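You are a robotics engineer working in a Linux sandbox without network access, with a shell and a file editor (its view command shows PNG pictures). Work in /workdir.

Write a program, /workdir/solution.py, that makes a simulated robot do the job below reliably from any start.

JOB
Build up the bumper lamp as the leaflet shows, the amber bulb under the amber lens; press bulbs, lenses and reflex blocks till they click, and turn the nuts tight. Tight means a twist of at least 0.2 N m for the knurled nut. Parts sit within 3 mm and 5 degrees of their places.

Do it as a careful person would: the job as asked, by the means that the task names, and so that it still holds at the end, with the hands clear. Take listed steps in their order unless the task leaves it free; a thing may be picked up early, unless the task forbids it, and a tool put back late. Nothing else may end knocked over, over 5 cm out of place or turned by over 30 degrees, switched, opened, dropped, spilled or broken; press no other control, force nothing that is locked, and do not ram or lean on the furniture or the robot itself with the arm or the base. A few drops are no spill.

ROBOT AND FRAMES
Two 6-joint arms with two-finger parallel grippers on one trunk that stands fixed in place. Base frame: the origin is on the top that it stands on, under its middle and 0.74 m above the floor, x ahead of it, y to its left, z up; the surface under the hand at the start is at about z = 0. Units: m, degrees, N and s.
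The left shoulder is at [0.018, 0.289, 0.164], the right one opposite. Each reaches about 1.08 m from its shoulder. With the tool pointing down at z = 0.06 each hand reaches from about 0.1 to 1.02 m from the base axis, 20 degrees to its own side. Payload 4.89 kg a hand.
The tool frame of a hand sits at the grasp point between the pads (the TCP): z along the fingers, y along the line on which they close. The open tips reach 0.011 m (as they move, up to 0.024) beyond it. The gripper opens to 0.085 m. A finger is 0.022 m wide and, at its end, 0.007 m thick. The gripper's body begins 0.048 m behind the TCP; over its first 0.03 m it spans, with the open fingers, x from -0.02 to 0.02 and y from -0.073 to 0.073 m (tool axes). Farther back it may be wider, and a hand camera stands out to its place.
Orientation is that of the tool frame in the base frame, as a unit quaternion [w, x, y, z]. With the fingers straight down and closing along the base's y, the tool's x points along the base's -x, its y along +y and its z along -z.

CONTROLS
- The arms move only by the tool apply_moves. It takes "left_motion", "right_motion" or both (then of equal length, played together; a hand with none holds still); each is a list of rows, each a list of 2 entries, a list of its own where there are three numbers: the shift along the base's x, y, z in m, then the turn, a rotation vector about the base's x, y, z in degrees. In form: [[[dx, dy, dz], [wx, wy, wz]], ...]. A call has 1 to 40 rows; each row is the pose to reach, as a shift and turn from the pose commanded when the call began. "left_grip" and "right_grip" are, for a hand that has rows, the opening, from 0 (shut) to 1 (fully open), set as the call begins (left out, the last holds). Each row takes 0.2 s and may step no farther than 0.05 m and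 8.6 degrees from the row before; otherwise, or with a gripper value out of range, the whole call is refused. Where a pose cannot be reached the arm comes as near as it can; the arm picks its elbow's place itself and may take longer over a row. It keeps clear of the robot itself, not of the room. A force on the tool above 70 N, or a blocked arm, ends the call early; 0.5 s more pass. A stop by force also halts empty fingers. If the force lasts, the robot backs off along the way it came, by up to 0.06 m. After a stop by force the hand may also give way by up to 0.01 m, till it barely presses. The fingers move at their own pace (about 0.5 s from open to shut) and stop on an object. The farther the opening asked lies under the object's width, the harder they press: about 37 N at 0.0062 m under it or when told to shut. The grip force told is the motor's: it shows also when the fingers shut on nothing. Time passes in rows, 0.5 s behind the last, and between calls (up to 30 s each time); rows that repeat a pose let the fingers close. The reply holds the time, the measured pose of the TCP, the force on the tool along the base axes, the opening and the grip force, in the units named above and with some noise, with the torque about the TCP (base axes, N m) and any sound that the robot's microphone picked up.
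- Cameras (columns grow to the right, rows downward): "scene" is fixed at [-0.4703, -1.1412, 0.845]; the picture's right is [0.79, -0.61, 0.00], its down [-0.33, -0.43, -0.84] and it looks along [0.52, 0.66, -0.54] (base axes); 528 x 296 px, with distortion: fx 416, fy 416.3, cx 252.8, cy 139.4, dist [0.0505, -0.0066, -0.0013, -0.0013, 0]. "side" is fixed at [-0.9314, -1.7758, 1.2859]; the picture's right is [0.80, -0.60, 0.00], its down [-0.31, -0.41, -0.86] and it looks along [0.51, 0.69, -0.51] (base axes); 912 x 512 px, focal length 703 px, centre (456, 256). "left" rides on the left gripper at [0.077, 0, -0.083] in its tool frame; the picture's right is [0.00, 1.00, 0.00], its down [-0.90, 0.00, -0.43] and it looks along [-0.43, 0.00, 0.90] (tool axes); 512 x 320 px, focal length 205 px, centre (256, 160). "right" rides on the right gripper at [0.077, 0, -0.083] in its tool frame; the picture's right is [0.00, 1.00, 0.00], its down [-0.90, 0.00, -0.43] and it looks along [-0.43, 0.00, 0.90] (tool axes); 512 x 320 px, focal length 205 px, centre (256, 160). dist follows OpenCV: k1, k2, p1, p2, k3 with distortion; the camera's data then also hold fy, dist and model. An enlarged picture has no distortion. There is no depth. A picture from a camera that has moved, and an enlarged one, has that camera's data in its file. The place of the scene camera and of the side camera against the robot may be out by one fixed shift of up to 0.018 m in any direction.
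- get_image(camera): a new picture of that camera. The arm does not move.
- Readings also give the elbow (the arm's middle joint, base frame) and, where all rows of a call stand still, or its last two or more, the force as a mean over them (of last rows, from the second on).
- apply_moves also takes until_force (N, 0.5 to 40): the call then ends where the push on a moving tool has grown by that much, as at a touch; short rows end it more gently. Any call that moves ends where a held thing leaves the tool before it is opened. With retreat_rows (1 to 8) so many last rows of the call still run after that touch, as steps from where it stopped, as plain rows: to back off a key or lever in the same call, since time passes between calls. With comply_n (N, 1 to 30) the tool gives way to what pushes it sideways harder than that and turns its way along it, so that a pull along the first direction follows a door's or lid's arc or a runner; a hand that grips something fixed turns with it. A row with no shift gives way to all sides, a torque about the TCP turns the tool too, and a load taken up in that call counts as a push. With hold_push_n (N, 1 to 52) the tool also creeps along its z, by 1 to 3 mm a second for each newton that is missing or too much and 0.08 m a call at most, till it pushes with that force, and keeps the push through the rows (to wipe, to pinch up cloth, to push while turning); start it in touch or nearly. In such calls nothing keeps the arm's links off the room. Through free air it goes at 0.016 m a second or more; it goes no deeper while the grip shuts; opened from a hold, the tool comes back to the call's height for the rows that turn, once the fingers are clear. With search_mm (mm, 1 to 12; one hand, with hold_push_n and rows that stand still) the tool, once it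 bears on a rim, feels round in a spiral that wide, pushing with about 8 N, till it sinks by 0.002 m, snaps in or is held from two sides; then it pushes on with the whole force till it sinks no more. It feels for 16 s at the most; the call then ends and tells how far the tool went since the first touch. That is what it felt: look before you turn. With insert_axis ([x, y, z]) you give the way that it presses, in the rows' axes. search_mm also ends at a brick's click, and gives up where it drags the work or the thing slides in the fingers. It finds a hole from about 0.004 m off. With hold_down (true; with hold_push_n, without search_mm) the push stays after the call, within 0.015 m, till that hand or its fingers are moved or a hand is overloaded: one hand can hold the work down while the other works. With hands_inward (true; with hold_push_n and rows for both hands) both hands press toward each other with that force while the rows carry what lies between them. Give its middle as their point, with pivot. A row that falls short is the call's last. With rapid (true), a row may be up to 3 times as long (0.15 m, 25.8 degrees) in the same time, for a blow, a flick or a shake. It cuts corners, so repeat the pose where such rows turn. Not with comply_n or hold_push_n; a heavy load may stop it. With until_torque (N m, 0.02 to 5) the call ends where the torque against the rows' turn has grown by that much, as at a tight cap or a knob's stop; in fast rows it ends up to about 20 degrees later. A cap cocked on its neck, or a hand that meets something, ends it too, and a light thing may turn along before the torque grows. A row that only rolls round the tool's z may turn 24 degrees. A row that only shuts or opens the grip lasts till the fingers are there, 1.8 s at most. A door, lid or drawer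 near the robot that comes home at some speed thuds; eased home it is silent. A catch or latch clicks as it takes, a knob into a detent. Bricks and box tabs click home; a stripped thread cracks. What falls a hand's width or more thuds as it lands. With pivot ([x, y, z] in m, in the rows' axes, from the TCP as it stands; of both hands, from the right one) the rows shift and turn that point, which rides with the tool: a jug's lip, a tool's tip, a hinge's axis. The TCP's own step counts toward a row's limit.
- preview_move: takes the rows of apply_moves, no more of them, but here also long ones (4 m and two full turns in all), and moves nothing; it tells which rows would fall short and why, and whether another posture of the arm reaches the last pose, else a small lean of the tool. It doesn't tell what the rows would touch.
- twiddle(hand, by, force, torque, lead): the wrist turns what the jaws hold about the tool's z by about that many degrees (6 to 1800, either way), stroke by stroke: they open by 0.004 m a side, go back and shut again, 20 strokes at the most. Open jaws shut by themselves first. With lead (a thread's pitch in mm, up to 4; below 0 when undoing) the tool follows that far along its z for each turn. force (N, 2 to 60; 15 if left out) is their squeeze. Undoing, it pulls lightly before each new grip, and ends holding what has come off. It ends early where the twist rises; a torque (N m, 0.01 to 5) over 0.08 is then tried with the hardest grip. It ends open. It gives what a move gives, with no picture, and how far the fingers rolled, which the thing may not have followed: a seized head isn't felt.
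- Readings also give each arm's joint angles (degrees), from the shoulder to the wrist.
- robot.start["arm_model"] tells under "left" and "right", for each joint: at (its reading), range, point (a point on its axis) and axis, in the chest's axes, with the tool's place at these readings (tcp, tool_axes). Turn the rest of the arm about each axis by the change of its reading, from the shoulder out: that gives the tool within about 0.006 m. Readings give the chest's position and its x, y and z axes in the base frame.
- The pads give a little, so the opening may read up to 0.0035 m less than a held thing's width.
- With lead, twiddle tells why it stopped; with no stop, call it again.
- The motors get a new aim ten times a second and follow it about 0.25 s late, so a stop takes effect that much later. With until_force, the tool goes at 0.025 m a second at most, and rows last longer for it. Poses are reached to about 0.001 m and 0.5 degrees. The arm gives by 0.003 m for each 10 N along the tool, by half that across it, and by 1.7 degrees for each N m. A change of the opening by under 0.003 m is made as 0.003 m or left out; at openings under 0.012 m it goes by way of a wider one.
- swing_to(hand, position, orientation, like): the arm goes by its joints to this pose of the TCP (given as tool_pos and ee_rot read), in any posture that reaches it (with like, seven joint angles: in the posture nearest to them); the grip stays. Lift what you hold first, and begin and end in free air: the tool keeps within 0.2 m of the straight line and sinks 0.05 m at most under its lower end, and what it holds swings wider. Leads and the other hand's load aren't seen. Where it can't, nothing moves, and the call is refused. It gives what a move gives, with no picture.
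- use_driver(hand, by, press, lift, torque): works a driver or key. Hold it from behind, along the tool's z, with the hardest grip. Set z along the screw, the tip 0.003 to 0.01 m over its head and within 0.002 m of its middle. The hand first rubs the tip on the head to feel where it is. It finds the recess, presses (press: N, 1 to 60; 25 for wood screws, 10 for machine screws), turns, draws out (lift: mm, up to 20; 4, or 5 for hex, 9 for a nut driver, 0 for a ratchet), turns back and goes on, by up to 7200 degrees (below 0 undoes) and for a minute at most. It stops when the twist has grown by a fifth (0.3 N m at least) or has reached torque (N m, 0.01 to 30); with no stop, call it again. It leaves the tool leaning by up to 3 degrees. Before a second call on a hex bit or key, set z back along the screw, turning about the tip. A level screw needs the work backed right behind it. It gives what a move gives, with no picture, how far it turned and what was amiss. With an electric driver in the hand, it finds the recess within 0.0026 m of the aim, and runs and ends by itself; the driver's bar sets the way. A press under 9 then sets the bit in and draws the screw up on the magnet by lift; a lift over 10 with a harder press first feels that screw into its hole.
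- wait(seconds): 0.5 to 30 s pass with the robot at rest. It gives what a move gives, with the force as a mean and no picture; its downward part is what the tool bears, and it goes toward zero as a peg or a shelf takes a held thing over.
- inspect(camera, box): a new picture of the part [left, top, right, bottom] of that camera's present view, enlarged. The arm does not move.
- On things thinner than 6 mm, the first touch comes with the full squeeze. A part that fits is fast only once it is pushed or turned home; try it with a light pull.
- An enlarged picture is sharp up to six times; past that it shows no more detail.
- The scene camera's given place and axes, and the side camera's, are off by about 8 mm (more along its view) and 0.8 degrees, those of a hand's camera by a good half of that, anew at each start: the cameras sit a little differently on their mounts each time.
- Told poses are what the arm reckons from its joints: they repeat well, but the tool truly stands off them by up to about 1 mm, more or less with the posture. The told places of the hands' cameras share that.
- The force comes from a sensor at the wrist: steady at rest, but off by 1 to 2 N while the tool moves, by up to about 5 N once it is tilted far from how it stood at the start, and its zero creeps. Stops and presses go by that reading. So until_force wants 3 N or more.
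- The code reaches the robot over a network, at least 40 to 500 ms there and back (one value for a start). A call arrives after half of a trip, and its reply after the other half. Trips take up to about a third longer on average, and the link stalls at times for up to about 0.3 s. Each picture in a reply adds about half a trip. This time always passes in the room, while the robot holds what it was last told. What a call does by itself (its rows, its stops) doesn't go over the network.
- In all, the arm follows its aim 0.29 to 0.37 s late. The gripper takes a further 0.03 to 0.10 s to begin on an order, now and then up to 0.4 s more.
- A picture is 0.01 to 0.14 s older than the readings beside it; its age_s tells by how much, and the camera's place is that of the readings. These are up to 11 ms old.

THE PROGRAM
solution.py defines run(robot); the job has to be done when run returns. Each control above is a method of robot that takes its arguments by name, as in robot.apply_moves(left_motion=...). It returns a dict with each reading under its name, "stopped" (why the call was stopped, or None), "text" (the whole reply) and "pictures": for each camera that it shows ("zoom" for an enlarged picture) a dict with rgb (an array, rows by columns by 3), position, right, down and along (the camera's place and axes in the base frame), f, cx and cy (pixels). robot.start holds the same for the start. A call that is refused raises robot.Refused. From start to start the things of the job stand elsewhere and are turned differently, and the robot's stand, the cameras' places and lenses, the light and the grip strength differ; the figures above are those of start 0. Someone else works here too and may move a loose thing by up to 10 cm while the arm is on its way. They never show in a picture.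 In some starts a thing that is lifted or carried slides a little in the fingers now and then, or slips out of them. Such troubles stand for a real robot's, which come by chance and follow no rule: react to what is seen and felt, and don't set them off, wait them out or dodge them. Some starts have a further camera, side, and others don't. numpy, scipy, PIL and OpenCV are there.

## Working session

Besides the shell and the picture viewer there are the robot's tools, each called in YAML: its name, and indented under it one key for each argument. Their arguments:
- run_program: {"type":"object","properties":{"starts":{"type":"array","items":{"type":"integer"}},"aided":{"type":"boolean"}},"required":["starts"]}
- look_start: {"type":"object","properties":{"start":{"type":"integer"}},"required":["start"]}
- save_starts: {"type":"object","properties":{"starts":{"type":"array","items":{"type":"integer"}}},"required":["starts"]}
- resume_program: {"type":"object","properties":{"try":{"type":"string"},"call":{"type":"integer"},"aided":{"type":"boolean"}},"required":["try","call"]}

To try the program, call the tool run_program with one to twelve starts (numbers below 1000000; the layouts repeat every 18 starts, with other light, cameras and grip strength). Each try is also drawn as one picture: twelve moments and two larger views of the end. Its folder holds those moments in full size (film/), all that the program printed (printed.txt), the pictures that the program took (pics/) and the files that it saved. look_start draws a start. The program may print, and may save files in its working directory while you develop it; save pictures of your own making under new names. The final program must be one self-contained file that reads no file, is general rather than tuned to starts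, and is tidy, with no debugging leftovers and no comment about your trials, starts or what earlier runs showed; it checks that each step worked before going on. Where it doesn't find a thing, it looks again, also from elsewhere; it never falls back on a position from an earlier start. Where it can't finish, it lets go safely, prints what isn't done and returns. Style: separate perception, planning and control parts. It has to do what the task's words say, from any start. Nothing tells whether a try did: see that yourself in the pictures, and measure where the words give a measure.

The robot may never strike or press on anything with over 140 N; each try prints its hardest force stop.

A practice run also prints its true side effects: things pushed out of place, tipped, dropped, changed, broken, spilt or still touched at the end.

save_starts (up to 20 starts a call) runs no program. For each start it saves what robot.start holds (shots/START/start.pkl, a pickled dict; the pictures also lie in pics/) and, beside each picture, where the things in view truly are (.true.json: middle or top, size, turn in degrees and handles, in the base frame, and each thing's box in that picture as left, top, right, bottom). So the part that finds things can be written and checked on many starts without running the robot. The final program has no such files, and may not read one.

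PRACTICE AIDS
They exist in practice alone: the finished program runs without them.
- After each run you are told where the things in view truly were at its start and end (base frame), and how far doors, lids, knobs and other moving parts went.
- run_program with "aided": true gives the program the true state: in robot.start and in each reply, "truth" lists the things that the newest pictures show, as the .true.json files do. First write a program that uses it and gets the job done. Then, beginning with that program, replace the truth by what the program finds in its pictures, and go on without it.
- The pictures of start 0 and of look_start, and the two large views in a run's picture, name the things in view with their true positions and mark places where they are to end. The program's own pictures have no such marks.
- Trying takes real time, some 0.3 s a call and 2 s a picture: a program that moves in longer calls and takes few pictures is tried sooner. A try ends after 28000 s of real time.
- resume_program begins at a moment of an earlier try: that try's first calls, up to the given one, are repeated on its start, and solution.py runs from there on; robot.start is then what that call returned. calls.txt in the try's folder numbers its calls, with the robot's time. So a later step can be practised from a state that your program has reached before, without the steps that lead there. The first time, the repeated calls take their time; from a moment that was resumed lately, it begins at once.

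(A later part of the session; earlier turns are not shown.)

View /workdir/runs/062_start838/film.png

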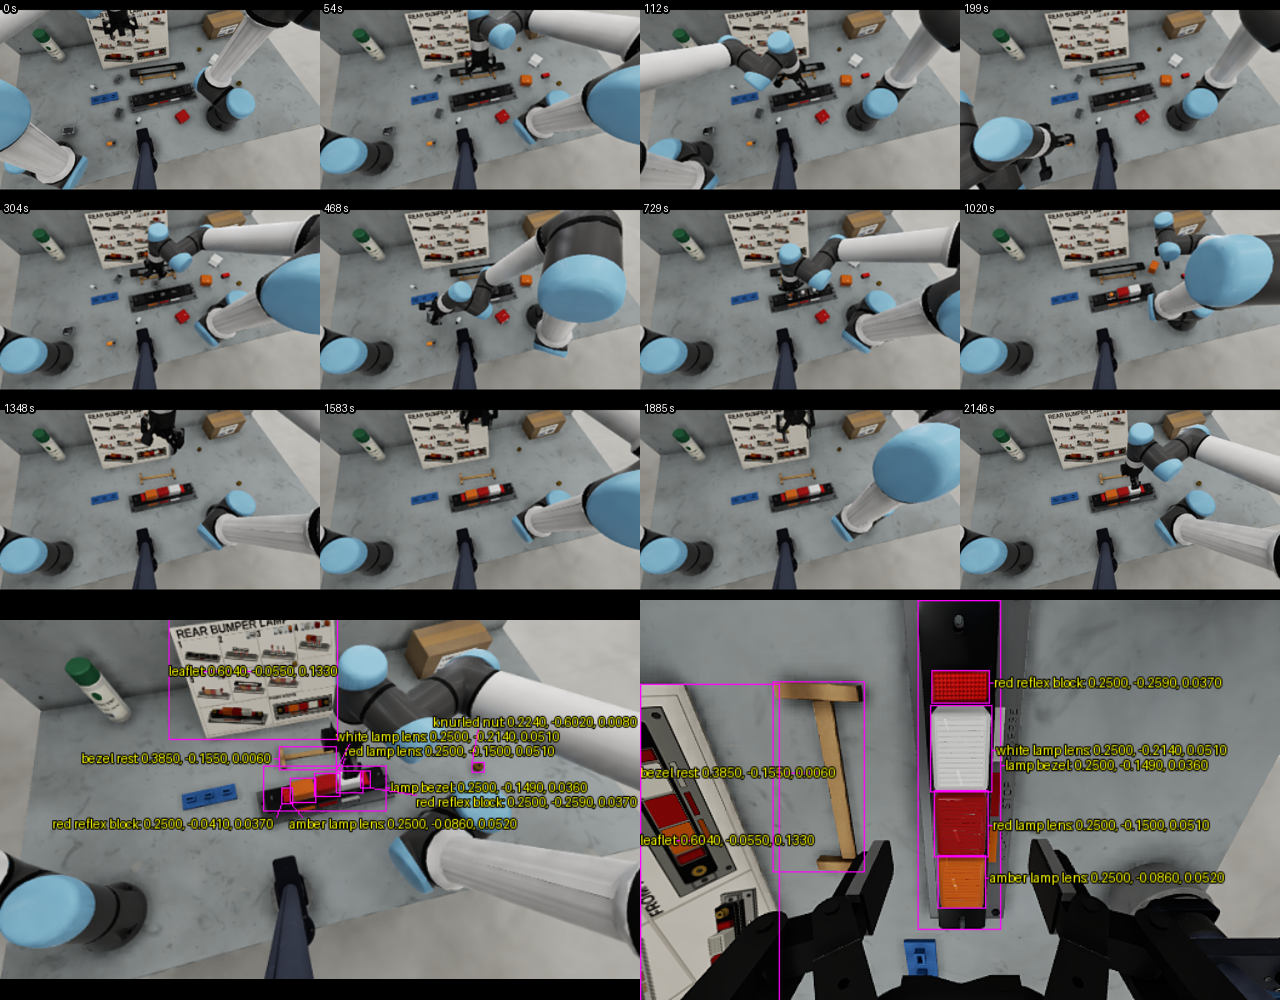

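```bash
cd /workdir && grep -B9 "met something" runs/062_start841/log.txt | grep "ADD\|leg\|down\|refit\|DROP" | cut -c1-165 | head -30; echo; grep -B7 "met something" runs/062_start840/log.txt | grep "ADD\|leg\|down\|DROP" | cut -c1-165 | head -16; echo; grep -B4 "fell short" runs/062_start847/log.txt | cut -c1-175
```

```text
1473 #231 ADD clear bulb [258.0 -211.2 33.9 6.1 -89.0 1.0] [0.9982 0.05785 0.01384] None
1488 #231 leg clear bulb (left True 22.75 0.003 [19.2 1.1 25.1 165.1 4.8 -68.4] [250.6 -164.8 50.3 0.2 0.2 89.9])
1511 #236 refit clear bulb 0.7859 1 [0.5 -0.4 3.1 -88.0 -3.9 4.3]
1513 #238 down True [-0.1 -0.4 9.4 -0.1 -0.2 -0.2]
1576 #256 ADD clear bulb [257.9 -211.0 33.5 75.5 -61.4 -71.7] [-0.1238 0.9921 0.01923] None
1581 #256 leg clear bulb (left True 23.59 0.003 [-2.2 18.0 26.5 96.7 109.5 -35.2] [250.6 -164.8 50.3 0.2 0.2 89.9])
1605 #261 refit clear bulb 0.8019 1 [0.6 -0.6 3.4 -178.6 -14.7 6.6]
1607 #263 down True [0.3 -0.1 9.8 0.0 0.2 -0.3]
1691 #281 ADD clear bulb [258.0 -211.0 34.1 75.1 -61.9 -71.3] [-0.1139 0.9933 0.01724] None
1701 #281 leg clear bulb (left True 24.2 0.003 [-2.1 18.0 26.5 97.3 109.1 -35.4] [250.6 -164.8 50.3 0.2 0.2 89.9])
1729 #286 refit clear bulb 0.8048 1 [0.5 -0.6 3.0 -178.2 -14.5 6.7]
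1732 #288 down True [-0.4 -1.0 7.9 -0.1 0.2 -0.1]
1793 #306 ADD clear bulb [257.8 -211.0 33.8 74.3 -62.9 -70.0] [-0.08754 0.9961 0.01164] None
1803 #306 leg clear bulb (left True 23.96 0.003 [-1.6 18.0 26.5 98.9 108.0 -36.0] [250.6 -164.8 50.3 -0.2 0.2 -90.1])
1835 #311 refit clear bulb 0.8009 1 [0.6 -0.6 3.3 -176.6 -14.2 6.1]
1838 #313 down True [-0.0 -0.1 9.3 0.2 -0.1 -0.1]
1967 #331 ADD clear bulb [258.0 -211.0 33.5 75.8 -61.6 -71.6] [-0.1257 0.992 0.01293] None
1995 #331 leg clear bulb (left True 23.79 0.003 [-2.3 18.0 26.5 96.6 109.6 -35.2] [250.6 -164.8 50.3 0.2 0.2 89.9])
2026 #336 refit clear bulb 0.7972 1 [0.5 -0.6 3.3 -178.6 -14.8 6.0]
2029 #338 down True [0.2 -0.5 9.2 0.2 -0.1 -0.1]
2119 #356 ADD clear bulb [258.0 -211.0 33.7 75.6 -61.6 -71.6] [-0.1232 0.9922 0.01631] None
2133 #356 leg clear bulb (left True 24.12 0.003 [-2.2 18.0 26.5 96.7 109.5 -35.2] [250.6 -164.8 50.3 0.2 0.2 89.9])
2164 #361 refit clear bulb 0.8001 1 [0.6 -0.6 3.4 -178.6 -14.6 6.5]
2166 #363 down True [0.2 -0.4 9.1 -0.0 -0.2 -0.1]
2271 #381 ADD clear bulb [257.9 -210.9 33.9 74.0 -62.7 -70.1] [-0.08633 0.9961 0.01797] None
2288 #381 leg clear bulb (left True 24.66 0.003 [-1.7 20.1 23.5 92.6 101.0 -43.2] [250.6 -164.8 50.3 -0.2 0.2 -90.1])
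2316 #386 refit clear bulb 0.7598 1 [0.9 -0.8 2.8 -0.6 4.5 0.1]
2318 #388 down True [-0.2 -0.5 8.2 -0.2 -0.1 -0.0]

1303 #114 ADD reflector [249.7 -12.5 33.0 -127.9 -124.7 1.1] [0.007182 -0.02496 -0.9997] None
1339 #114 leg reflector (left False 31.76 0.006 [0.0 -13.4 -15.9 -31.3 31.3 86.0] [440.0 340.0 17.5 -29.6 -110.4 110.4])
1366 #121 down True [0.2 -0.2 4.4 -0.4 -0.3 0.2]
1513 #142 ADD reflector [249.7 -12.5 33.3 -128.0 -124.8 1.0] [0.006456 -0.0231 -0.9997] None
1555 #142 leg reflector (left False 30.88 0.006 [0.0 -13.4 -15.9 -31.3 31.3 86.0] [440.0 340.0 17.5 -29.6 -110.4 110.4])
1582 #149 down True [0.2 -1.3 5.0 -0.2 -0.1 -0.0]
1706 #170 ADD reflector [249.8 -12.4 32.8 -128.2 -124.8 1.5] [0.001972 -0.02544 -0.9997] None
1730 #170 leg reflector (left False 32.08 0.006 [0.0 -13.4 -15.9 -31.3 31.3 86.0] [440.0 340.0 17.5 -29.6 -110.4 110.4])
1758 #177 down True [-0.2 -0.4 4.8 -0.4 -0.0 0.2]
1955 #198 ADD reflector [249.8 -12.4 32.8 124.9 -128.3 -1.4] [0.001238 0.02362 -0.9997] None
2038 #198 leg reflector (left False 32.03 0.006 [0.0 13.4 -15.9 31.3 31.3 -86.0] [440.0 340.0 17.5 87.8 -23.5 -23.5])
2064 #205 down True [-0.0 -1.4 5.5 -0.2 0.0 0.3]
2400 #229 ADD reflector [249.6 -12.5 33.2 -128.0 -124.8 0.9] [0.007916 -0.02292 -0.9997] None
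2456 #229 leg reflector (left False 31.36 0.006 [0.0 -13.4 -15.9 -31.3 31.3 86.0] [440.0 340.0 17.5 -29.6 -110.4 110.4])
2480 #236 down True [-0.1 -1.3 5.0 -0.3 0.2 0.0]

 746 #106 leg reflector (right False 16.4 0.006 [-17.8 0.0 14.9 163.1 -0.0 76.1] [260.0 -200.0 10.2 0.0 -0.0 -178.0])
 764 #110 no way
 819 #110 leg reflector (right False 16.82 0.006 [-13.3 0.0 19.0 0.0 145.0 0.0] [260.0 -200.0 10.2 0.0 -0.0 -178.0])
 839 #115 refit reflector 0.8165 1 [-1.0 1.0 -0.4 -0.1 0.0 -0.2]
 840 #116 TROUBLE the right arm fell short by 0.023 m
```

```bash
cd /workdir && ls && wc -l src/*.py && cat tmp/edit.py
```

```text
build.py
exp
lib.py
pics
runs
shots
solution.py
src
src_020
src_022
src_023
src_025
src_026
src_027
src_028
src_029
src_033
src_034
src_035
src_038
src_040
src_047
src_048
src_050
src_056
src_060
start0
tmp
   190 src/00_head.py
   264 src/10_shape.py
    57 src/15_hand.py
   137 src/20_picture.py
   155 src/25_edges.py
   403 src/30_find.py
    82 src/40_kin.py
   120 src/45_space.py
    68 src/50_world.py
   284 src/55_grasp.py
   157 src/60_control.py
   107 src/65_rig.py
   320 src/70_scout.py
   291 src/80_work.py
    77 src/90_job.py
  2712 total
def sub(path, old, new, count=1):
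    path='/workdir/'+path
    t=open(path).read()
    assert old in t, (path, old[:80])
    open(path,'w').write(t.replace(old,new,count))
def between(path, start, end, new):
    path='/workdir/'+path
    t=open(path).read(); a=t.index(start); b=t.index(end,a) if end else len(t)
    open(path,'w').write(t[:a]+new+t[b:])
```

```bash
cd /workdir && cat src/80_work.py
```

```text
# ======================================================================================
# Control: taking, carrying and fastening parts
# ======================================================================================

FIRM_SQUEEZE = 0.0065
NUT_TORQUE = 0.32
PUSHES = [(force, 0 * Z) for force in (25, 40, 52)] + [(52, step) for step in ring(0.002, 0, 3)]  # N, off the middle


class Worker:
    """Takes parts, carries them and makes them fast."""

    def __init__(self, rig, scout):
        self.rig, self.world, self.scout, self.planner = rig, rig.world, scout, Planner(rig)
        self.held = None  # the arm, the thing and the grasp
        self.clicks_before = 0

    def bring(self, seat, by_bench=False):
        """Brings a part of the seat's kind into the seat, by way of the bench where it has to be taken anew."""
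        for nut in self.world.loose(NUT) if seat.kind is NUT and not self.held else []:
            if np.linalg.norm(nut.at - seat.place(self.world.housing.pose)) < 0.01:
                return self.reach_round(nut)
        for _ in range(40):
            thing, leg = self.choose(seat, by_bench)
            note("leg", thing.kind.name, leg and (leg.arm.hand, leg.final, leg.cost, leg.grasp.play, leg.grasp.tool, leg.place))
            try:
                if leg is None and self.held:
                    self.put_away()
                elif leg is None:
                    raise Lost(thing, "lies where no grasp was found for it")
                elif not self.held:
                    self.take(thing, leg)
                else:
                    self.deliver(leg, seat)
                    if leg.final:
                        return thing
            except NoWay:
                note("no way")
                leg.arm.bar(withdrawn((leg.place if self.held else thing.pose) @ leg.grasp.tool, 0.003))
                continue
            if by_bench and not self.held and thing.kind is BEZEL:
                raise Lost(thing, "has to be measured from end to end")
            by_bench = by_bench and bool(self.held)
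        raise Trouble(f"the {seat.kind.name} did not get to its seat")

    def choose(self, seat, by_bench):
        """The part that is easiest to bring, and the carry to begin with."""
        if self.held:
            arm, thing, grasp = self.held
            return thing, self.planner.best_leg(thing, seat, (arm, grasp), by_bench or thing.in_doubt)
        options = []
        for thing in sorted(self.world.loose(seat.kind), key=lambda t: np.linalg.norm(t.at - self.world.housing.at)):
            if thing.in_doubt:
                self.scout.find_top(thing)
            leg = self.planner.best_leg(thing, seat, by_bench=thing.in_doubt)
            if (leg and leg.final) or box_distance(thing.at, self.world.over_housing()) < 0:
                return thing, leg
            options.append((thing, leg))
        return min(options, key=lambda option: option[1].cost if option[1] else np.inf)

    def take(self, thing, leg):
        """Looks at the part from just above it and grips it, unless it lies otherwise than planned for."""
        arm, planned = leg.arm, thing.pose @ leg.grasp.tool
        from_side = self.scout.side_pictures(thing, arm) if leg.final and thing.kind in BULBS else []
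        self.rig.travel(arm, withdrawn(planned, HOVER), grip=leg.grasp.opening, onward=[planned])
        if arm.sees:
            self.scout.refit(thing, self.rig.picture(arm, thing.corners(0.01)), from_side)
        grasps = tight_grasps(thing) if leg.grasp.play == TIGHT_PLAY else grasps_for(thing)
        grasp = min(grasps, key=lambda g: np.dot(gap_between(thing.pose @ g.tool, planned), [1, 0.001]))
        target = thing.pose @ grasp.tool
        far, angle = gap_between(target, planned)
        if far > 0.7 * grasp.play or angle > 6:
            return
        arm.go(arm.aim_for(withdrawn(target, 0.035)))
        touched = arm.feel(target, 6, 0.005)
        note("down", touched, step_between(target, arm.tool))
        if touched and arm.tool[2, 3] > target[2, 3] + 0.003:
            arm.bar(arm.tool)
            arm.go(withdrawn(arm.aim, HOVER))
            raise Lost(thing, "could not be reached: the fingers met something")
        self.world.grips_tried.append(target)
        arm.set_grip(max(0.0, grasp.width - FIRM_SQUEEZE))
        note("shut", arm.opening, grasp.width)
        if not arm.grips(grasp.width):
            arm.set_grip(grasp.opening)
            arm.go(withdrawn(arm.aim, HOVER))
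            raise Lost(thing, "was not gripped as planned")
        self.held = arm, thing, dataclasses.replace(grasp, cost=0.0)
        arm.rise(HOVER)

    def reach_round(self, nut):
        """Puts the open fingers round a nut that already sits on its stud."""
        arm, tool = self.reach_top(nut)
        arm.set_grip(2 * (NUT.half[0] + FINGER_PLAY))
        arm.feel(raised(tool, -0.011), 6, 0.005)
        return nut

    def check_hold(self):
        """Keeps track of the held part, and tells if it is no longer between the pads."""
        arm, thing, grasp = self.held
        thing.pose = arm.tool @ inverse(grasp.tool)
        if not arm.grips(grasp.width):
            self.held = None
            arm.set_grip(grasp.opening)
            arm.back_off(HOVER)
            raise Lost(thing, "slipped out of the fingers")

    def deliver(self, leg, seat):
        """Carries the held part to the leg's place and leaves it there."""
        arm, thing, grasp = self.held
        place, height = leg.place, HOVER
        if leg.final:
            place = self.rig.as_seen_by(arm, place)
            height = seat.place(arm.housing)[2] + FITTINGS[thing.kind].hover * MM - place[2, 3]
        above = raised(place @ grasp.tool, height + SAG * leg.final)
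        self.rig.travel(arm, above, load=load_balls(thing.kind, grasp), without=[thing])
        if leg.final:
            self.insert(place, height)
        else:
            self.look_in_hand()
            self.set_down(place)

    def look_in_hand(self):
        """Measures how the part sits between the pads. Tells whether it looks at all as it should."""
        self.check_hold()
        arm, thing, grasp = self.held
        if not arm.sees:
            return False
        picture = self.rig.picture(arm, thing.corners(0.01))
        fit = held_fit(thing.kind, thing.pose, picture)
        keep("held", [picture], kind=thing.kind.name, at=fit.pose, start=thing.pose, housing=arm.housing)
        note("in hand", fit.score, fit.seen, inverse(arm.tool) @ fit.pose @ grasp.tool)
        if fit.score > 0.5:
            thing.pose, grasp.tool = fit.pose, inverse(fit.pose) @ arm.tool
        return fit.score > 0.28

    def set_down(self, place):
        """Lowers the held part till it touches the bench, or till the hand itself all but does."""
        arm, thing, grasp = self.held
        above = raised(place @ grasp.tool, HOVER)
        depth = min(HOVER + 0.004, self.rig.room_below(arm, above, thing))
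        if depth < HOVER - LAST_GAP:
            raise NoWay(f"the hand has no room at the bench as it now holds the {thing.kind.name}")
        arm.go(arm.aim_for(raised(above, -0.01)))
        if not arm.feel(raised(above, 0.012 - depth), 4, 0.005):
            arm.feel(raised(above, -depth), 4, 0.002)
        note("set down", step_between(place @ grasp.tool, arm.tool), depth - HOVER)
        self.check_hold()
        if above[2, 3] - arm.tool[2, 3] < min(depth, HOVER) - 0.006:
            self.world.unclear.append(place[:3, 3])
            arm.rise(HOVER)
            raise Trouble("something lies where the part was to be set down")
        self.let_go(place, grasp.opening)

    def let_go(self, place, opening):
        arm, thing, _ = self.held
        self.held, thing.pose = None, place
        arm.set_grip(opening)
        arm.rise(HOVER)

    def put_away(self):
        """Leaves the held part on a free spot of the bench, or else on what is right under it."""
        arm, thing, grasp = self.held
        try:
            self.deliver(self.planner.leg_to_bench(arm, thing, grasp), None)
        except NoWay:
            self.check_hold()
            arm.feel(raised(arm.tool, -self.rig.room_below(arm, arm.tool, thing)), 4, 0.003)
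            self.let_go(arm.tool @ inverse(grasp.tool), grasp.opening)

    def insert(self, place, hover):
        """Lowers the held part into its seat; where it catches, looks again and then feels for the way in."""
        arm, thing, grasp = self.held
        self.clicks_before = self.rig.clicks()
        for attempt in range(4):
            if not self.look_in_hand():
                break
            if not (grasp.can_seat(thing.kind) and self.planner.fits_there(arm, thing, place, grasp)):
                raise NoWay(f"the hand cannot seat the {thing.kind.name} as it now holds it")
            target = place @ grasp.tool
            is_in = self.lower(target, hover, feeling=attempt > 0)
            self.check_hold()
            if is_in:
                if thing.kind is not NUT:
                    self.let_go(thing.pose, min(grasp.opening, grasp.width + 0.008))
                return
            arm.back_off(target[2, 3] + hover - arm.tool[2, 3])
        thing.top_known = False
        raise Stuck(f"the {thing.kind.name} would not go into its seat")

    def lower(self, target, hover, feeling):
        """One try at bringing the tool straight down to its target with the held part. Tells whether it got there."""
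        arm, fitting = self.held[0], FITTINGS[self.held[1].kind]
        entry = hover - (fitting.hover - fitting.entry) * MM

        def short():
            return (arm.tool[2, 3] - target[2, 3]) / MM

        arm.go(arm.aim_for(raised(target, hover)))
        if hover - entry > 0.02 and arm.feel(raised(target, entry), fitting.push, 0.005):
            note("caught", step_between(target, arm.tool))
            return False
        arm.go(arm.aim_for(raised(target, entry)))
        for force in (fitting.push, 1.7 * fitting.push):
            arm.feel(raised(target, -0.002), force, 0.001)
            note("pushed", step_between(target, arm.tool), arm.force)
            if short() < 0.7 * fitting.slack:
                return True
        if feeling and short() > fitting.slack:
            arm.play([arm.aim] * 2, hold_push_n=fitting.push + 2, search_mm=3, insert_axis=[0, 0, -1])
            note("searched", step_between(target, arm.tool))
        return short() < fitting.slack

    def fasten(self, thing, seat):
        """Makes a part that was brought to its seat fast there, and makes sure of it."""
        thing.pose = min(seat.poses(self.world.housing.pose), key=lambda home: gap_between(home, thing.pose)[1])
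        if thing.kind is NUT:
            self.screw_down(thing)
        elif not FITTINGS[thing.kind].clicks:
            self.scout.check_seat(thing)
        elif not self.press(thing, self.clicks_before + 1):
            raise Lost(thing, "did not click")
        thing.fitted = True

    def screw_down(self, thing):
        """Turns the nut between the fingers down its stud till it is tight. If it binds early, it is begun anew."""
        arm, self.held = self.rig.working, None
        start, turns = arm.tool[:3, 3], 0.0
        for _ in range(20):
            reply = arm.twiddle(by=900, force=15, torque=NUT_TORQUE, lead=THREAD_PITCH)
            note("twiddle", reply["stopped"], reply["fingers rolled"], arm.tool)
            turns += abs(reply["fingers rolled"]) / 360
            if "torque asked for" in str(reply["stopped"]):
                if turns > THREAD_TURNS - 2:
                    return arm.rise(HOVER)
                arm.twiddle(by=-360 * turns - 90, force=30, lead=-THREAD_PITCH)
                turns = 0.0
            if turns > 2 * THREAD_TURNS or "hold nothing" in str(reply["stopped"]):
                break
            arm.go(arm.aim_for(pose(arm.tool[:3, :3], start - min(turns, THREAD_TURNS) * THREAD_PITCH * MM * Z)))
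        arm.rise(HOVER)
        raise Lost(thing, "did not run down its stud till tight")

    def press(self, thing, clicks):
        """Presses on a part's top with the shut fingertips, harder and harder, till there are that many clicks."""
        arm, tool = self.reach_top(thing)
        self.scout.check_seat(thing)
        arm.go(arm.aim_for(raised(tool, 0.014)))
        arm.feel(raised(tool, -0.004), 4, 0.0015)
        note("touch", step_between(tool, arm.tool))
        top = arm.tool[2, 3] - tool[2, 3]
        for force, step in PUSHES if -0.003 < top < 0.0045 else []:
            if self.rig.clicks() < clicks:
                self.push(arm, shift(step + top * Z) @ tool, force)
                note("press", force, step_between(tool, arm.tool), self.rig.clicks() - clicks)
        arm.back_off(HOVER)
        return self.rig.clicks() >= clicks

    @staticmethod
    def push(arm, touch, force):
        """One push straight down from where the fingertips touch. If they have slid from there, they are set anew."""
        if gap_between(arm.tool, touch)[0] > 0.0006:
            arm.back_off(0.025)
            arm.go(arm.aim_for(raised(touch, 0.008)))
            arm.go(arm.aim_for(raised(touch, 0.002)))
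        if force <= 40:
            arm.feel(raised(touch, -0.02), force, 0.001)
        else:
            arm.play([arm.aim] * 15, hold_push_n=force)

    def reach_top(self, thing):
        """Takes shut fingers to above a part in its seat. Returns the arm and the pose at which they touch it."""
        for arm, tool in self.planner.top_touches(thing):
            tool = self.rig.as_seen_by(arm, tool)
            try:
                self.rig.travel(arm, raised(tool, 0.04), grip=0.0)
                return arm, tool
            except NoWay:
                continue
        raise NoWay(f"the {thing.kind.name} cannot be reached from above")

    def press_loosened(self):
        """If a part has been heard to pop out, presses the fitted ones again until it is back in."""
        pressed = [thing for thing in self.world.things if thing.fitted and FITTINGS[thing.kind].clicks]
        for thing in sorted(pressed, key=lambda thing: np.linalg.norm(thing.at - self.rig.working.tool[:3, 3])):
            if self.rig.clicks() < len(pressed) and self.planner.top_touches(thing):
                self.press(thing, len(pressed))
        if self.rig.clicks() < len(pressed):
            raise Trouble("a part has popped out and could not be pressed in again")
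```

```bash
cd /workdir && cat src/90_job.py src/50_world.py src/70_scout.py
```

```text
# ======================================================================================
# The job
# ======================================================================================

def seats_in_order(bay_colours):
    """The leaflet's steps: reflectors, bulbs, lenses, reflex blocks, bezel, nuts."""
    bays = list(zip(BAYS, bay_colours))
    return ([Seat(REFLECTOR, x) for x in BAYS]
            + [Seat(AMBER_BULB if colour == "amber" else CLEAR_BULB, x) for x, colour in bays]
            + [Seat(LENSES[colour], x) for x, colour in bays]
            + [Seat(BLOCK, x) for x in END_BAYS] + [Seat(BEZEL, 0)] + [Seat(NUT, x) for x in STUDS])


class Job:
    def __init__(self, rig):
        self.rig, self.world, self.scout = rig, rig.world, Scout(rig)
        self.worker = Worker(rig, self.scout)

    def begin(self):
        for arm in self.rig.arms:
            arm.rise(max(0.0, 0.35 - arm.tool[2, 3]))
        self.scout.explore()

    def fill(self, seat):
        """Fits a part into the seat, mending what goes wrong on the way."""
        trouble, self.world.grips_tried = None, []
        for arm in self.rig.arms:
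            arm.barred.clear()
        for _ in range(12):
            if sum(len(arm.bumps) for arm in self.rig.arms) > 2:
                raise Trouble("the arms keep meeting things that were not seen")
            try:
                if self.worker.held:
                    self.worker.check_hold()
                if isinstance(trouble, Lost):
                    self.scout.find_again(trouble.thing, seat)
                if not self.world.loose(seat.kind):
                    self.scout.search_bench(seat.kind)
                    self.scout.search_changes(seat.kind, seat.place(self.world.housing.pose))
                if not self.world.loose(seat.kind):
                    break
                return self.worker.fasten(self.worker.bring(seat, isinstance(trouble, Stuck)), seat)
            except Trouble as latest:
                print(f"While fitting the {seat.kind.name}: {latest}.")
                note("TROUBLE", latest)
                trouble = latest
        found = self.world.loose(seat.kind)
        raise Trouble(f"the {seat.kind.name} could not be {'fitted' if found else 'found'}")

    def finish(self):
        """Empties the hands and takes them away from the work."""
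        steps = [self.worker.put_away] if self.worker.held else []
        arms = sorted(self.rig.arms, key=lambda arm: arm is not self.rig.working)
        for step in steps + [functools.partial(self.rig.stand_aside, arm) for arm in arms]:
            try:
                step()
            except Trouble as trouble:
                print(f"While clearing the hands: {trouble}.")


def run(robot):
    job, seats = Job(Rig(robot, World())), None
    try:
        job.begin()
        seats = seats_in_order(job.world.bay_colours)
        while seats:
            job.fill(seats[0])
            seats.pop(0)
            job.worker.press_loosened()
        job.scout.look_over()
        print("The lamp is built up.")
    except Exception as trouble:  # whatever it is, the hands are still to be emptied and cleared
        left = "everything" if seats is None else ", ".join(seat.kind.name for seat in seats)
        print(f"Stopped: {trouble}. Not fitted: {left or 'nothing'}.")
    job.finish()


# ======================================================================================
# Planning: what is known of the work station
# ======================================================================================

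class World:
    """What is known of the work station."""

    def __init__(self):
        self.things = []
        self.housing, self.bay_colours = None, []
        self.unclear = []  # places where something seems to lie that was not recognised
        self.grips_tried = []  # the tool poses at which the fingers have shut for the present seat
        self.first_pictures, self.first_things = [], []  # how it all looked and lay before the work began
        self.unexplored = [(shift(0.62, 0, 0.135), np.array([0.24, 1.2, 0.135])),
                           (shift(0.3, 0, 0), np.array([0.5, 1.2, 0.06]))]

    def bench(self):
        """The bench top as a box; the housing is bolted to its middle."""
        if self.housing is None:
            return shift(0.3, 0, 0), np.array([0.32, 0.55, 0.1])
        return self.housing.pose @ shift(0, -0.075, 0), np.array([0.79, 0.385, 0.1])

    def over_housing(self):
        return self.housing.pose, np.array([0.19, 0.05, 0.15])

    def walls(self):
        """The wall behind the bench and the tall stock along it."""
        wall = shift(0.66, 0, 0) @ turn(Z, 90) if self.housing is None else self.housing.pose @ shift(0, -0.46, 0)
        return [(wall @ shift(0, -0.1, 0), np.array([1.2, 0.1, 0.62])), (wall, np.array([1.2, 0.082, 0.21]))]

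    def low_stock(self):
        """The strip along the wall in which the parts box stands."""
        return self.housing.pose @ shift(0, -0.4, 0), np.array([1.2, 0.085, 0.11])

    def in_stock(self, point):
        strips = self.walls() + [self.low_stock()] * (not self.loose(PARTS_BOX))
        return min(box_distance(point, box) for box in strips) < 0.01

    def boxes(self, without=()):
        """Everything to keep clear of."""
        return self.walls() + self.unexplored + [box for thing in self.others(*without) for box in thing.boxes()]

    def others(self, *things):
        return [thing for thing in self.things if thing not in things]

    def loose(self, kind):
        return [thing for thing in self.things if thing.kind is kind and not thing.fitted]

    def small_kinds(self):
        """The kinds of small parts that may still lie about."""
        return [kind for kind in KIT if kind is not BEZEL and (self.loose(kind) or kind in self.missing())]

    def add(self, thing):
        """Notes a part that was found. If it is one too many of its kind, the least sure of them is given up;
        but where all are fairly sure, one that lay near there has moved."""
        alike = self.loose(thing.kind)
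        too_many = thing.kind not in self.missing()
        self.things.append(thing)
        if too_many:
            weakest = min(alike + [thing], key=lambda one: one.likeness)
            nearest = min(alike, key=lambda old: np.linalg.norm(old.at - thing.at))
            moved = weakest.likeness > 0.6 and np.linalg.norm(nearest.at - thing.at) < 0.16
            self.things.remove(nearest if moved else weakest)

    def missing(self):
        return [kind for kind, count in KIT.items() if sum(thing.kind is kind for thing in self.things) < count]


# ======================================================================================
# Control: looking about
# ======================================================================================

SURVEY_POSES = (((0.36, 0.14, 0.34, 0, 30), (0.42, 0.16, 0.34, 0, -3), (0.42, 0.56, 0.34, 0, -3),
                 (0.36, 0.62, 0.34, 0, 30), (0.22, 0.82, 0.33, 70, 22)),
                ((0.3, -0.05, 0.34, -30, 28), (0.36, 0.36, 0.34, -20, 15), (0.36, 0.76, 0.33, -30, 20),
                 (0.08, 0.8, 0.3, 80, 25)))
ACROSS_POSES = ((0.2, -0.28, 0.34, 0, 10), (0.36, -0.28, 0.34, 30, 20), (0.44, -0.36, 0.34, -120, -30))
HOUSING_VIEWS = ((0, 0), (0, 32), (55, 22), (-55, 22), (90, 35), (-90, 35), (0, -20), (30, 30), (-30, 30),
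                 (120, 25), (-120, 25))
ALL_ROUND = [(yaw, pitch) for pitch in (22, 8, 35) for yaw in (0, 35, -35, 70, -70, 110, -110, 150, -150)]
PLAIN_FACE, PATTERNED_FACE = 0.0025, 0.012


def views_unlike(sights):
    """The directions to look from, those first that differ from the earlier lines of sight."""
    def likeness(direction):
        other = turn(Z, direction[0])[:3, :3] @ turn(Y, -direction[1])[:3, :3] @ -Z
        return -min([30] + [angle_between(other, sight) for sight in sights])

    return sorted(ALL_ROUND, key=likeness)


class Scout:
    """Looks about with the hands' cameras and keeps the world up to date."""

    def __init__(self, rig):
        self.rig, self.world = rig, rig.world

    def wide_pictures(self, stations):
        """Wide pictures from those of the (arm, tool pose) stations that can be reached."""
        pictures = []
        for arm, tool in sorted(stations, key=lambda s: -gap_between(s[0].tool, s[0].waiting_pose)[0]):
            try:
                self.rig.travel(arm, tool, grip=FULL_OPENING)
            except Trouble:
                continue
            pictures.append(self.rig.picture(arm))
        return pictures

    def survey_pictures(self, poses):
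        arms = self.rig.seeing_arms
        if not arms:
            raise Trouble("neither hand's camera is of use")
        poses += ACROSS_POSES * (len(arms) == 1)
        return self.wide_pictures([(arm, arm.mirrored(*values)) for arm in arms for values in poses])

    def explore(self):
        """Finds the housing and the leaflet, calibrates the cameras, then finds all the rest."""
        world, pictures = self.world, []
        for poses, enough in zip(SURVEY_POSES, (0.4, 0.25)):
            pictures += self.survey_pictures(poses)
            survey = Survey(pictures, world.bench())
            fits = [survey.find(kind, []) for kind in (HOUSING, LEAFLET)]
            if all(fit and fit.score > enough for fit in fits):
                break
        else:
            raise Trouble("the housing or the leaflet was not found")
        world.housing, leaflet = Thing(HOUSING, fits[0].pose), Thing(LEAFLET, fits[1].pose)
        world.things = [world.housing, leaflet]
        world.unexplored = world.unexplored[1:] + [world.low_stock()]
        for arm in self.rig.seeing_arms[::-1]:
            arm.sees = self.calibrate(arm)
        if not all(self.rig.arm_of(picture).sees for picture in pictures):
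            pictures = self.survey_pictures(SURVEY_POSES[0])
        for picture in pictures:
            picture.pose = picture.told @ self.rig.arm_of(picture).camera_fix
        survey = Survey(pictures, world.bench())
        closer = survey.find(LEAFLET, [world.housing])
        if closer and closer.score > 0.3:
            leaflet.pose = closer.pose
        for kind in (BEZEL,) + PROPS:
            self.add_large(survey, kind)
        self.identify(survey)
        world.unexplored = [] if world.loose(PARTS_BOX) else [world.low_stock()]
        world.first_pictures, world.first_things = pictures, [Thing(thing.kind, thing.pose) for thing in world.things]

    def add_large(self, survey, kind):
        fit = survey.find(kind, self.world.things, [0.004, 0.004, 0.004, 2, 6, 5] if kind is BEZEL else ON_BENCH)
        note(kind.name, fit and (round(fit.score, 2), to_step(fit.pose)))
        if fit and fit.score > 0.3:
            self.world.things.append(Thing(kind, fit.pose))

    def calibrate(self, arm):
        """Finds how the arm's camera sits on its mount by looking at the housing. Tells whether it could."""
        housing, pictures = self.world.housing, []
        points = carry(housing.pose, rectangle(0.11, 0.045, 0.03))
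        for distance in (0.24, 0.3):
            for tool in self.rig.viewpoints(arm, points, distance, HOUSING_VIEWS, [housing]):
                try:
                    self.rig.travel(arm, tool)
                except Trouble:
                    continue
                pictures.append(self.rig.picture(arm, carry(housing.pose, corners([0.125, 0.055, 0.015], 0.02 * Z))))
                if len(pictures) < 6:
                    continue
                fix, at, agreeing = camera_fix(pictures, housing.pose)
                note("calibration", arm.hand, to_step(fix), to_step(at), agreeing)
                keep("calibration", pictures)
                if agreeing >= 5:
                    arm.camera_fix, arm.housing, housing.pose = fix, at, at
                    for picture in pictures:
                        picture.pose = picture.told @ fix
                    self.world.bay_colours = strip_colours(pictures, at)
                    note(self.world.bay_colours)
                    return True
        print(f"The {arm.hand} camera could not be calibrated and is not used.")
        return False

    def go_and_see(self, points, distance, directions=ALL_ROUND, without=(), arms=None, share=0.85):
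        """Takes a camera to where it shows that share of the points. Tells whether it got there."""
        middle = np.mean(points, axis=0)
        for arm in arms or sorted(self.rig.seeing_arms, key=lambda arm: np.linalg.norm(arm.tool[:2, 3] - middle[:2])):
            for tool in itertools.islice(self.rig.viewpoints(arm, points, distance, directions, without, share), 3):
                try:
                    self.rig.travel(arm, tool, grip=FULL_OPENING)
                    return True
                except Trouble:
                    continue
        return False

    def get_in_sight(self, spot, distance, directions):
        """Takes a camera to where it shows a spot: well if it can, else in part, else from afar."""
        points, flatter = spot + ring(0.012, 0.008, 8), [(yaw, pitch + 15) for yaw, pitch in directions]
        return (self.go_and_see(points, distance, directions)
                or self.go_and_see(points, distance, directions, share=0.45)
                or self.go_and_see(points, 1.4 * distance, flatter, share=0.45))

    def identify(self, survey, centre=None):
        """Looks closely at the survey's spots, or at those round a centre, until no part is missing."""
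        world, visited = self.world, []
        if BEZEL in world.missing():
            self.add_large(survey, BEZEL)
        while set(world.missing()) - {BEZEL}:
            spots = [spot for spot in survey.spots(world.things)
                     if not world.in_stock(spot) and all(np.linalg.norm(spot - other) > 0.015 for other in visited)
                     and (centre is None or np.linalg.norm(spot - centre) < 0.16)][:len(world.missing()) + 4]
            if not spots:
                return
            visited.append(next((spot for spot in spots if self.sees_well(spot)), spots[0]))
            self.examine(visited[-1])

    def sees_well(self, spot):
        arm = self.rig.working
        view = self.rig.view(arm, arm.joints)
        return (arm.sees and angle_between(view.eye - spot, Z) < 42 and arm.opening > FULL_OPENING - 0.005
                and view.shows(spot + ring(0.04, 0.01, 8), self.world.things).mean() > 0.9)

    def examine(self, spot, sought=None):
        """Notes the part that lies at a spot. Where one look leaves doubt, or a kind is sought, it looks again."""
        world, pictures, guesses, best = self.world, [], [], None
        for distance, enough in ((0.32, 0.65), (0.25, 0.52), (0.25, 0.48)):
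            directions = views_unlike([spot - picture.eye for picture in pictures])
            in_view = not pictures and self.sees_well(spot)
            if not in_view and not self.get_in_sight(spot, distance, directions):
                break
            pictures.append(self.rig.picture(self.rig.working, spot + corners([0.048, 0.048, 0.015])))
            find = recognise(pictures[-1], spot, world.small_kinds(), world.things, world.bench())
            note("spot", spot, find and (find.thing.kind.name, find.likeness, find.seen, find.thing.pose))
            keep("spot", pictures[-1:], spot=spot, sought=sought and sought.name, known=[(t.kind.name, t.pose) for t in world.things])
            if find and find.likeness > 0.33:
                guesses.append(find)
            if not guesses and not sought:
                return
            best = find if len(pictures) == 1 else cross_checked(guesses, pictures, world.things, world.bench())
            note("cross", len(pictures), best and (best.thing.kind.name, best.likeness, best.seen, best.thing.pose))
            if best and best.seen > 0.75 and best.likeness > enough:
                return world.add(best.thing)
            if best and (best.likeness > 0.5 or not sought):
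                spot = best.thing.at
        if len(pictures) > 1:
            kind = sought or likeliest(guesses).thing.kind
            best = likeliest([best, recognise_fallen(pictures, spot, kind, world.things, world.bench())])
        note("fallen", best and (best.thing.kind.name, best.likeness, best.seen, best.thing.pose))
        if best and best.likeness > 0.5:
            world.add(best.thing)
        elif guesses:
            world.unclear.append(spot)

    def find_again(self, thing, seat):
        """Looks for a part that is not where it was thought to be: near there first, then everywhere."""
        world, kind = self.world, thing.kind
        world.things.remove(thing)
        centre = on_top(thing.at, world.things, 0.005) + 0.012 * Z
        on_stud = Thing(NUT, raised(seat.poses(world.housing.pose)[0], THREAD_TURNS * THREAD_PITCH * MM))
        if kind is BEZEL:
            self.find_bezel(thing.pose)
        elif kind is NUT and self.get_in_sight(on_stud.at, 0.25, ALL_ROUND) and self.is_seated(on_stud):
            world.add(on_stud)
        elif self.go_and_see(centre + ring(0.03, 0.02, 8), 0.36):
            self.identify(Survey([self.rig.picture(self.rig.working)], world.bench()), centre)
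        self.search_changes(kind, centre)
        self.search_bench(kind)

    def find_bezel(self, last):
        """Looks for the bezel round its last pose and, unless it plainly lies there, all over the bench."""
        fit = self.bezel_near(last)
        if fit.merit < 0.8:
            rough = Survey(self.survey_pictures(SURVEY_POSES[0]), self.world.bench()).find(BEZEL, self.world.things)
            fit = best_fit([fit, self.bezel_near(rough.pose)]) if rough else fit
        if fit.merit > 0.4:
            self.world.add(Thing(BEZEL, fit.pose))

    def bezel_near(self, at):
        centre, pictures = on_top(at[:3, 3], self.world.things) + 0.012 * Z, []
        for _ in range(3):
            directions = views_unlike([centre - picture.eye for picture in pictures])
            if self.go_and_see(centre + ring(0.06, 0.04, 8), 0.36, directions):
                pictures.append(self.rig.picture(self.rig.working))
        fit = fallen_bezel(pictures, at, self.world.things) if pictures else Fit(at)
        keep("bezel", pictures, last=at, known=[(t.kind.name, t.pose) for t in self.world.things])
        note("fallen bezel", (fit.score, fit.seen, fit.pose))
        return fit

    def search_changes(self, kind, centre):
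        """Takes the first wide pictures anew, those nearest to a place first, and looks where they have changed."""
        world, pictures, visited = self.world, [], []
        if kind is BEZEL or kind not in world.missing():
            return
        order = sorted(world.first_pictures, key=lambda p: angle_between(centre - p.eye, p.pose[:3, 2] - Z)
                       + 40 * (1 - p.shows(centre + ring(0.05, 0, 12)).mean()))
        for group in (order[:3], order[3:]):
            pictures += self.wide_pictures([(self.rig.arm_of(picture), picture.tool) for picture in group])
            earlier = [min(order, key=lambda old: np.dot(gap_between(old.pose, p.pose), [1, 0.01])) for p in pictures]
            spots = Survey(pictures, world.bench()).new_spots(kind, world.things, earlier, world.first_things)
            note("changes", spots)
            keep("change", pictures + earlier, kind=kind.name, centre=centre, known=[(t.kind.name, t.pose) for t in world.things], then=[(t.kind.name, t.pose) for t in world.first_things])
            for spot in sorted(spots, key=lambda spot: np.linalg.norm(spot - centre))[:1] + spots[:3] + [centre]:
                if not world.in_stock(spot) and all(np.linalg.norm(spot - other) > 0.012 for other in visited):
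                    visited.append(spot)
                    self.examine(spot, kind)
                if kind not in world.missing():
                    return

    def search_bench(self, kind):
        pictures = []
        for poses in SURVEY_POSES:
            if kind in self.world.missing():
                pictures += self.survey_pictures(poses)
                self.identify(Survey(pictures, self.world.bench()))

    def find_top(self, thing):
        """Tells a part's top from its bottom by the pattern on it, and turns its pose to match."""
        ripples = {}
        for end in (1, -1):
            facing = end * thing.pose[:3, 2]
            if facing[2] < -0.5 or ripples.get(1, 0) > PATTERNED_FACE:
                continue
            yaw = np.degrees(np.arctan2(-facing[1], -facing[0]))
            sideways = [(yaw + side, pitch) for side in (0, 25, -25, 45, -45) for pitch in (45, 35)]
            face = face_points(thing, end, 0.008).reshape(-1, 3)
            if self.go_and_see(face, 0.2, ALL_ROUND if facing[2] > 0.5 else sideways, [thing]):
                picture = self.rig.picture(self.rig.working, thing.corners(0.012))
                self.refit(thing, picture)
                ripples[end] = ripple(picture, thing, end)
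                note("ripple", thing.kind.name, end, ripples[end])
                keep("end", [picture], kind=thing.kind.name, at=thing.pose, e=end)
        if ripples.get(-1, PLAIN_FACE) > ripples.get(1, PLAIN_FACE):
            thing.pose = thing.pose @ turn(Y, 180)
        thing.top_known = bool(ripples)

    def side_pictures(self, thing, arm):
        """A picture of a lying bulb from its side, if the arm can get one."""
        heading = np.degrees(np.arctan2(thing.pose[1, 2], thing.pose[0, 2]))
        directions = [(heading + side + off, pitch) for pitch in (48, 35) for off in (0, 25, -25) for side in (90, -90)]
        found = self.go_and_see(thing.skin()[::20], 0.18, directions, [thing], [arm])
        return [self.rig.picture(arm, thing.corners(0.012))] if found else []

    def refit(self, thing, picture, earlier=()):
        """Takes the pose of a loose part from a new picture, and from earlier ones where they agree with it."""
        kind, others = thing.kind, self.world.others(thing)
        fit = settled_fit(kind, thing.pose, [picture], others)
        if fit.merit < 0.65:
            poses = [nudge(thing.pose, np.r_[0, 0, 0, yaw * Z]) for yaw in range(-15, 16, 5)]
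            starts = scan_edges(kind.shape, poses, level_grid(0.01, 0.0015), [picture], [picture.open_pixels()], 2)
            fit = best_fit([fit] + [settled_fit(kind, at, [picture], others) for at in starts])
        keep("refit", [picture], kind=thing.kind.name, at=fit.pose, start=thing.pose, known=[(t.kind.name, t.pose) for t in others])
        note("refit", thing.kind.name, fit.score, fit.seen, step_between(thing.pose, fit.pose))
        if kind.pattern and fit.merit < 0.8:  # lenses and reflex blocks are nearly square from one side
            other = best_fit([flat_fit(kind, fit.pose @ turn(Y, side), [picture], others) for side in (90, -90)])
            if other.merit > max(0.7, fit.merit + 0.15):
                thing.pose, thing.top_known = other.pose, False
                raise Trouble(f"the {kind.name} lies otherwise than it seemed")
        if fit.merit < 0.42:
            raise Lost(thing, "is not where it was")
        if earlier:
            joint = settled_fit(kind, fit.pose, [*earlier, picture], others)
            keep("side", earlier, kind=thing.kind.name, at=joint.pose, start=fit.pose, known=[(t.kind.name, t.pose) for t in others])
            note("joint", joint.score, joint.seen, step_between(fit.pose, joint.pose))
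            fit = joint if joint.merit > fit.merit - 0.2 else fit
        thing.pose = fit.pose

    def is_seated(self, thing):
        """Tells by a picture whether a part stands in its seat."""
        arm = self.rig.working
        home = self.rig.as_seen_by(arm, thing.pose)
        picture = self.rig.picture(arm, thing.corners(0.012))
        others = [other for other in self.world.others(thing) if other.fitted or other.kind is HOUSING]
        shape = NUT_TOP if thing.kind is NUT else thing.kind.shape.in_any_light()
        fit = fit_edges(shape, home, [picture], [0.0015, 0.0015, 0.002, 3, 3, 3], 3 * MM, others)
        keep("seated", [picture], kind=thing.kind.name, at=fit.pose, start=home, known=[(t.kind.name, t.pose) for t in others])
        note("seated", fit.score, fit.seen, step_between(home, fit.pose))
        far, angle = gap_between(home, fit.pose)
        return fit.score > 0.4 and far < 0.007 and angle < 8

    def check_seat(self, thing):
        if not self.is_seated(thing):
            raise Lost(thing, "does not stand in its seat")

    def look_over(self):
        """Makes sure from above that the outer parts of the finished lamp still stand in their seats."""
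        lamp = [self.world.housing] + [thing for thing in self.world.things if thing.fitted]
        outer = [thing for thing in lamp if thing.kind not in (HOUSING, REFLECTOR, *BULBS)]
        directions = [(yaw, pitch) for pitch in (0, 12, 25) for yaw in (0, 25, -25, 60, -60)]
        if self.go_and_see(np.array([thing.at for thing in outer]), 0.28, directions, lamp):
            for thing in outer:
                self.check_seat(thing)
```

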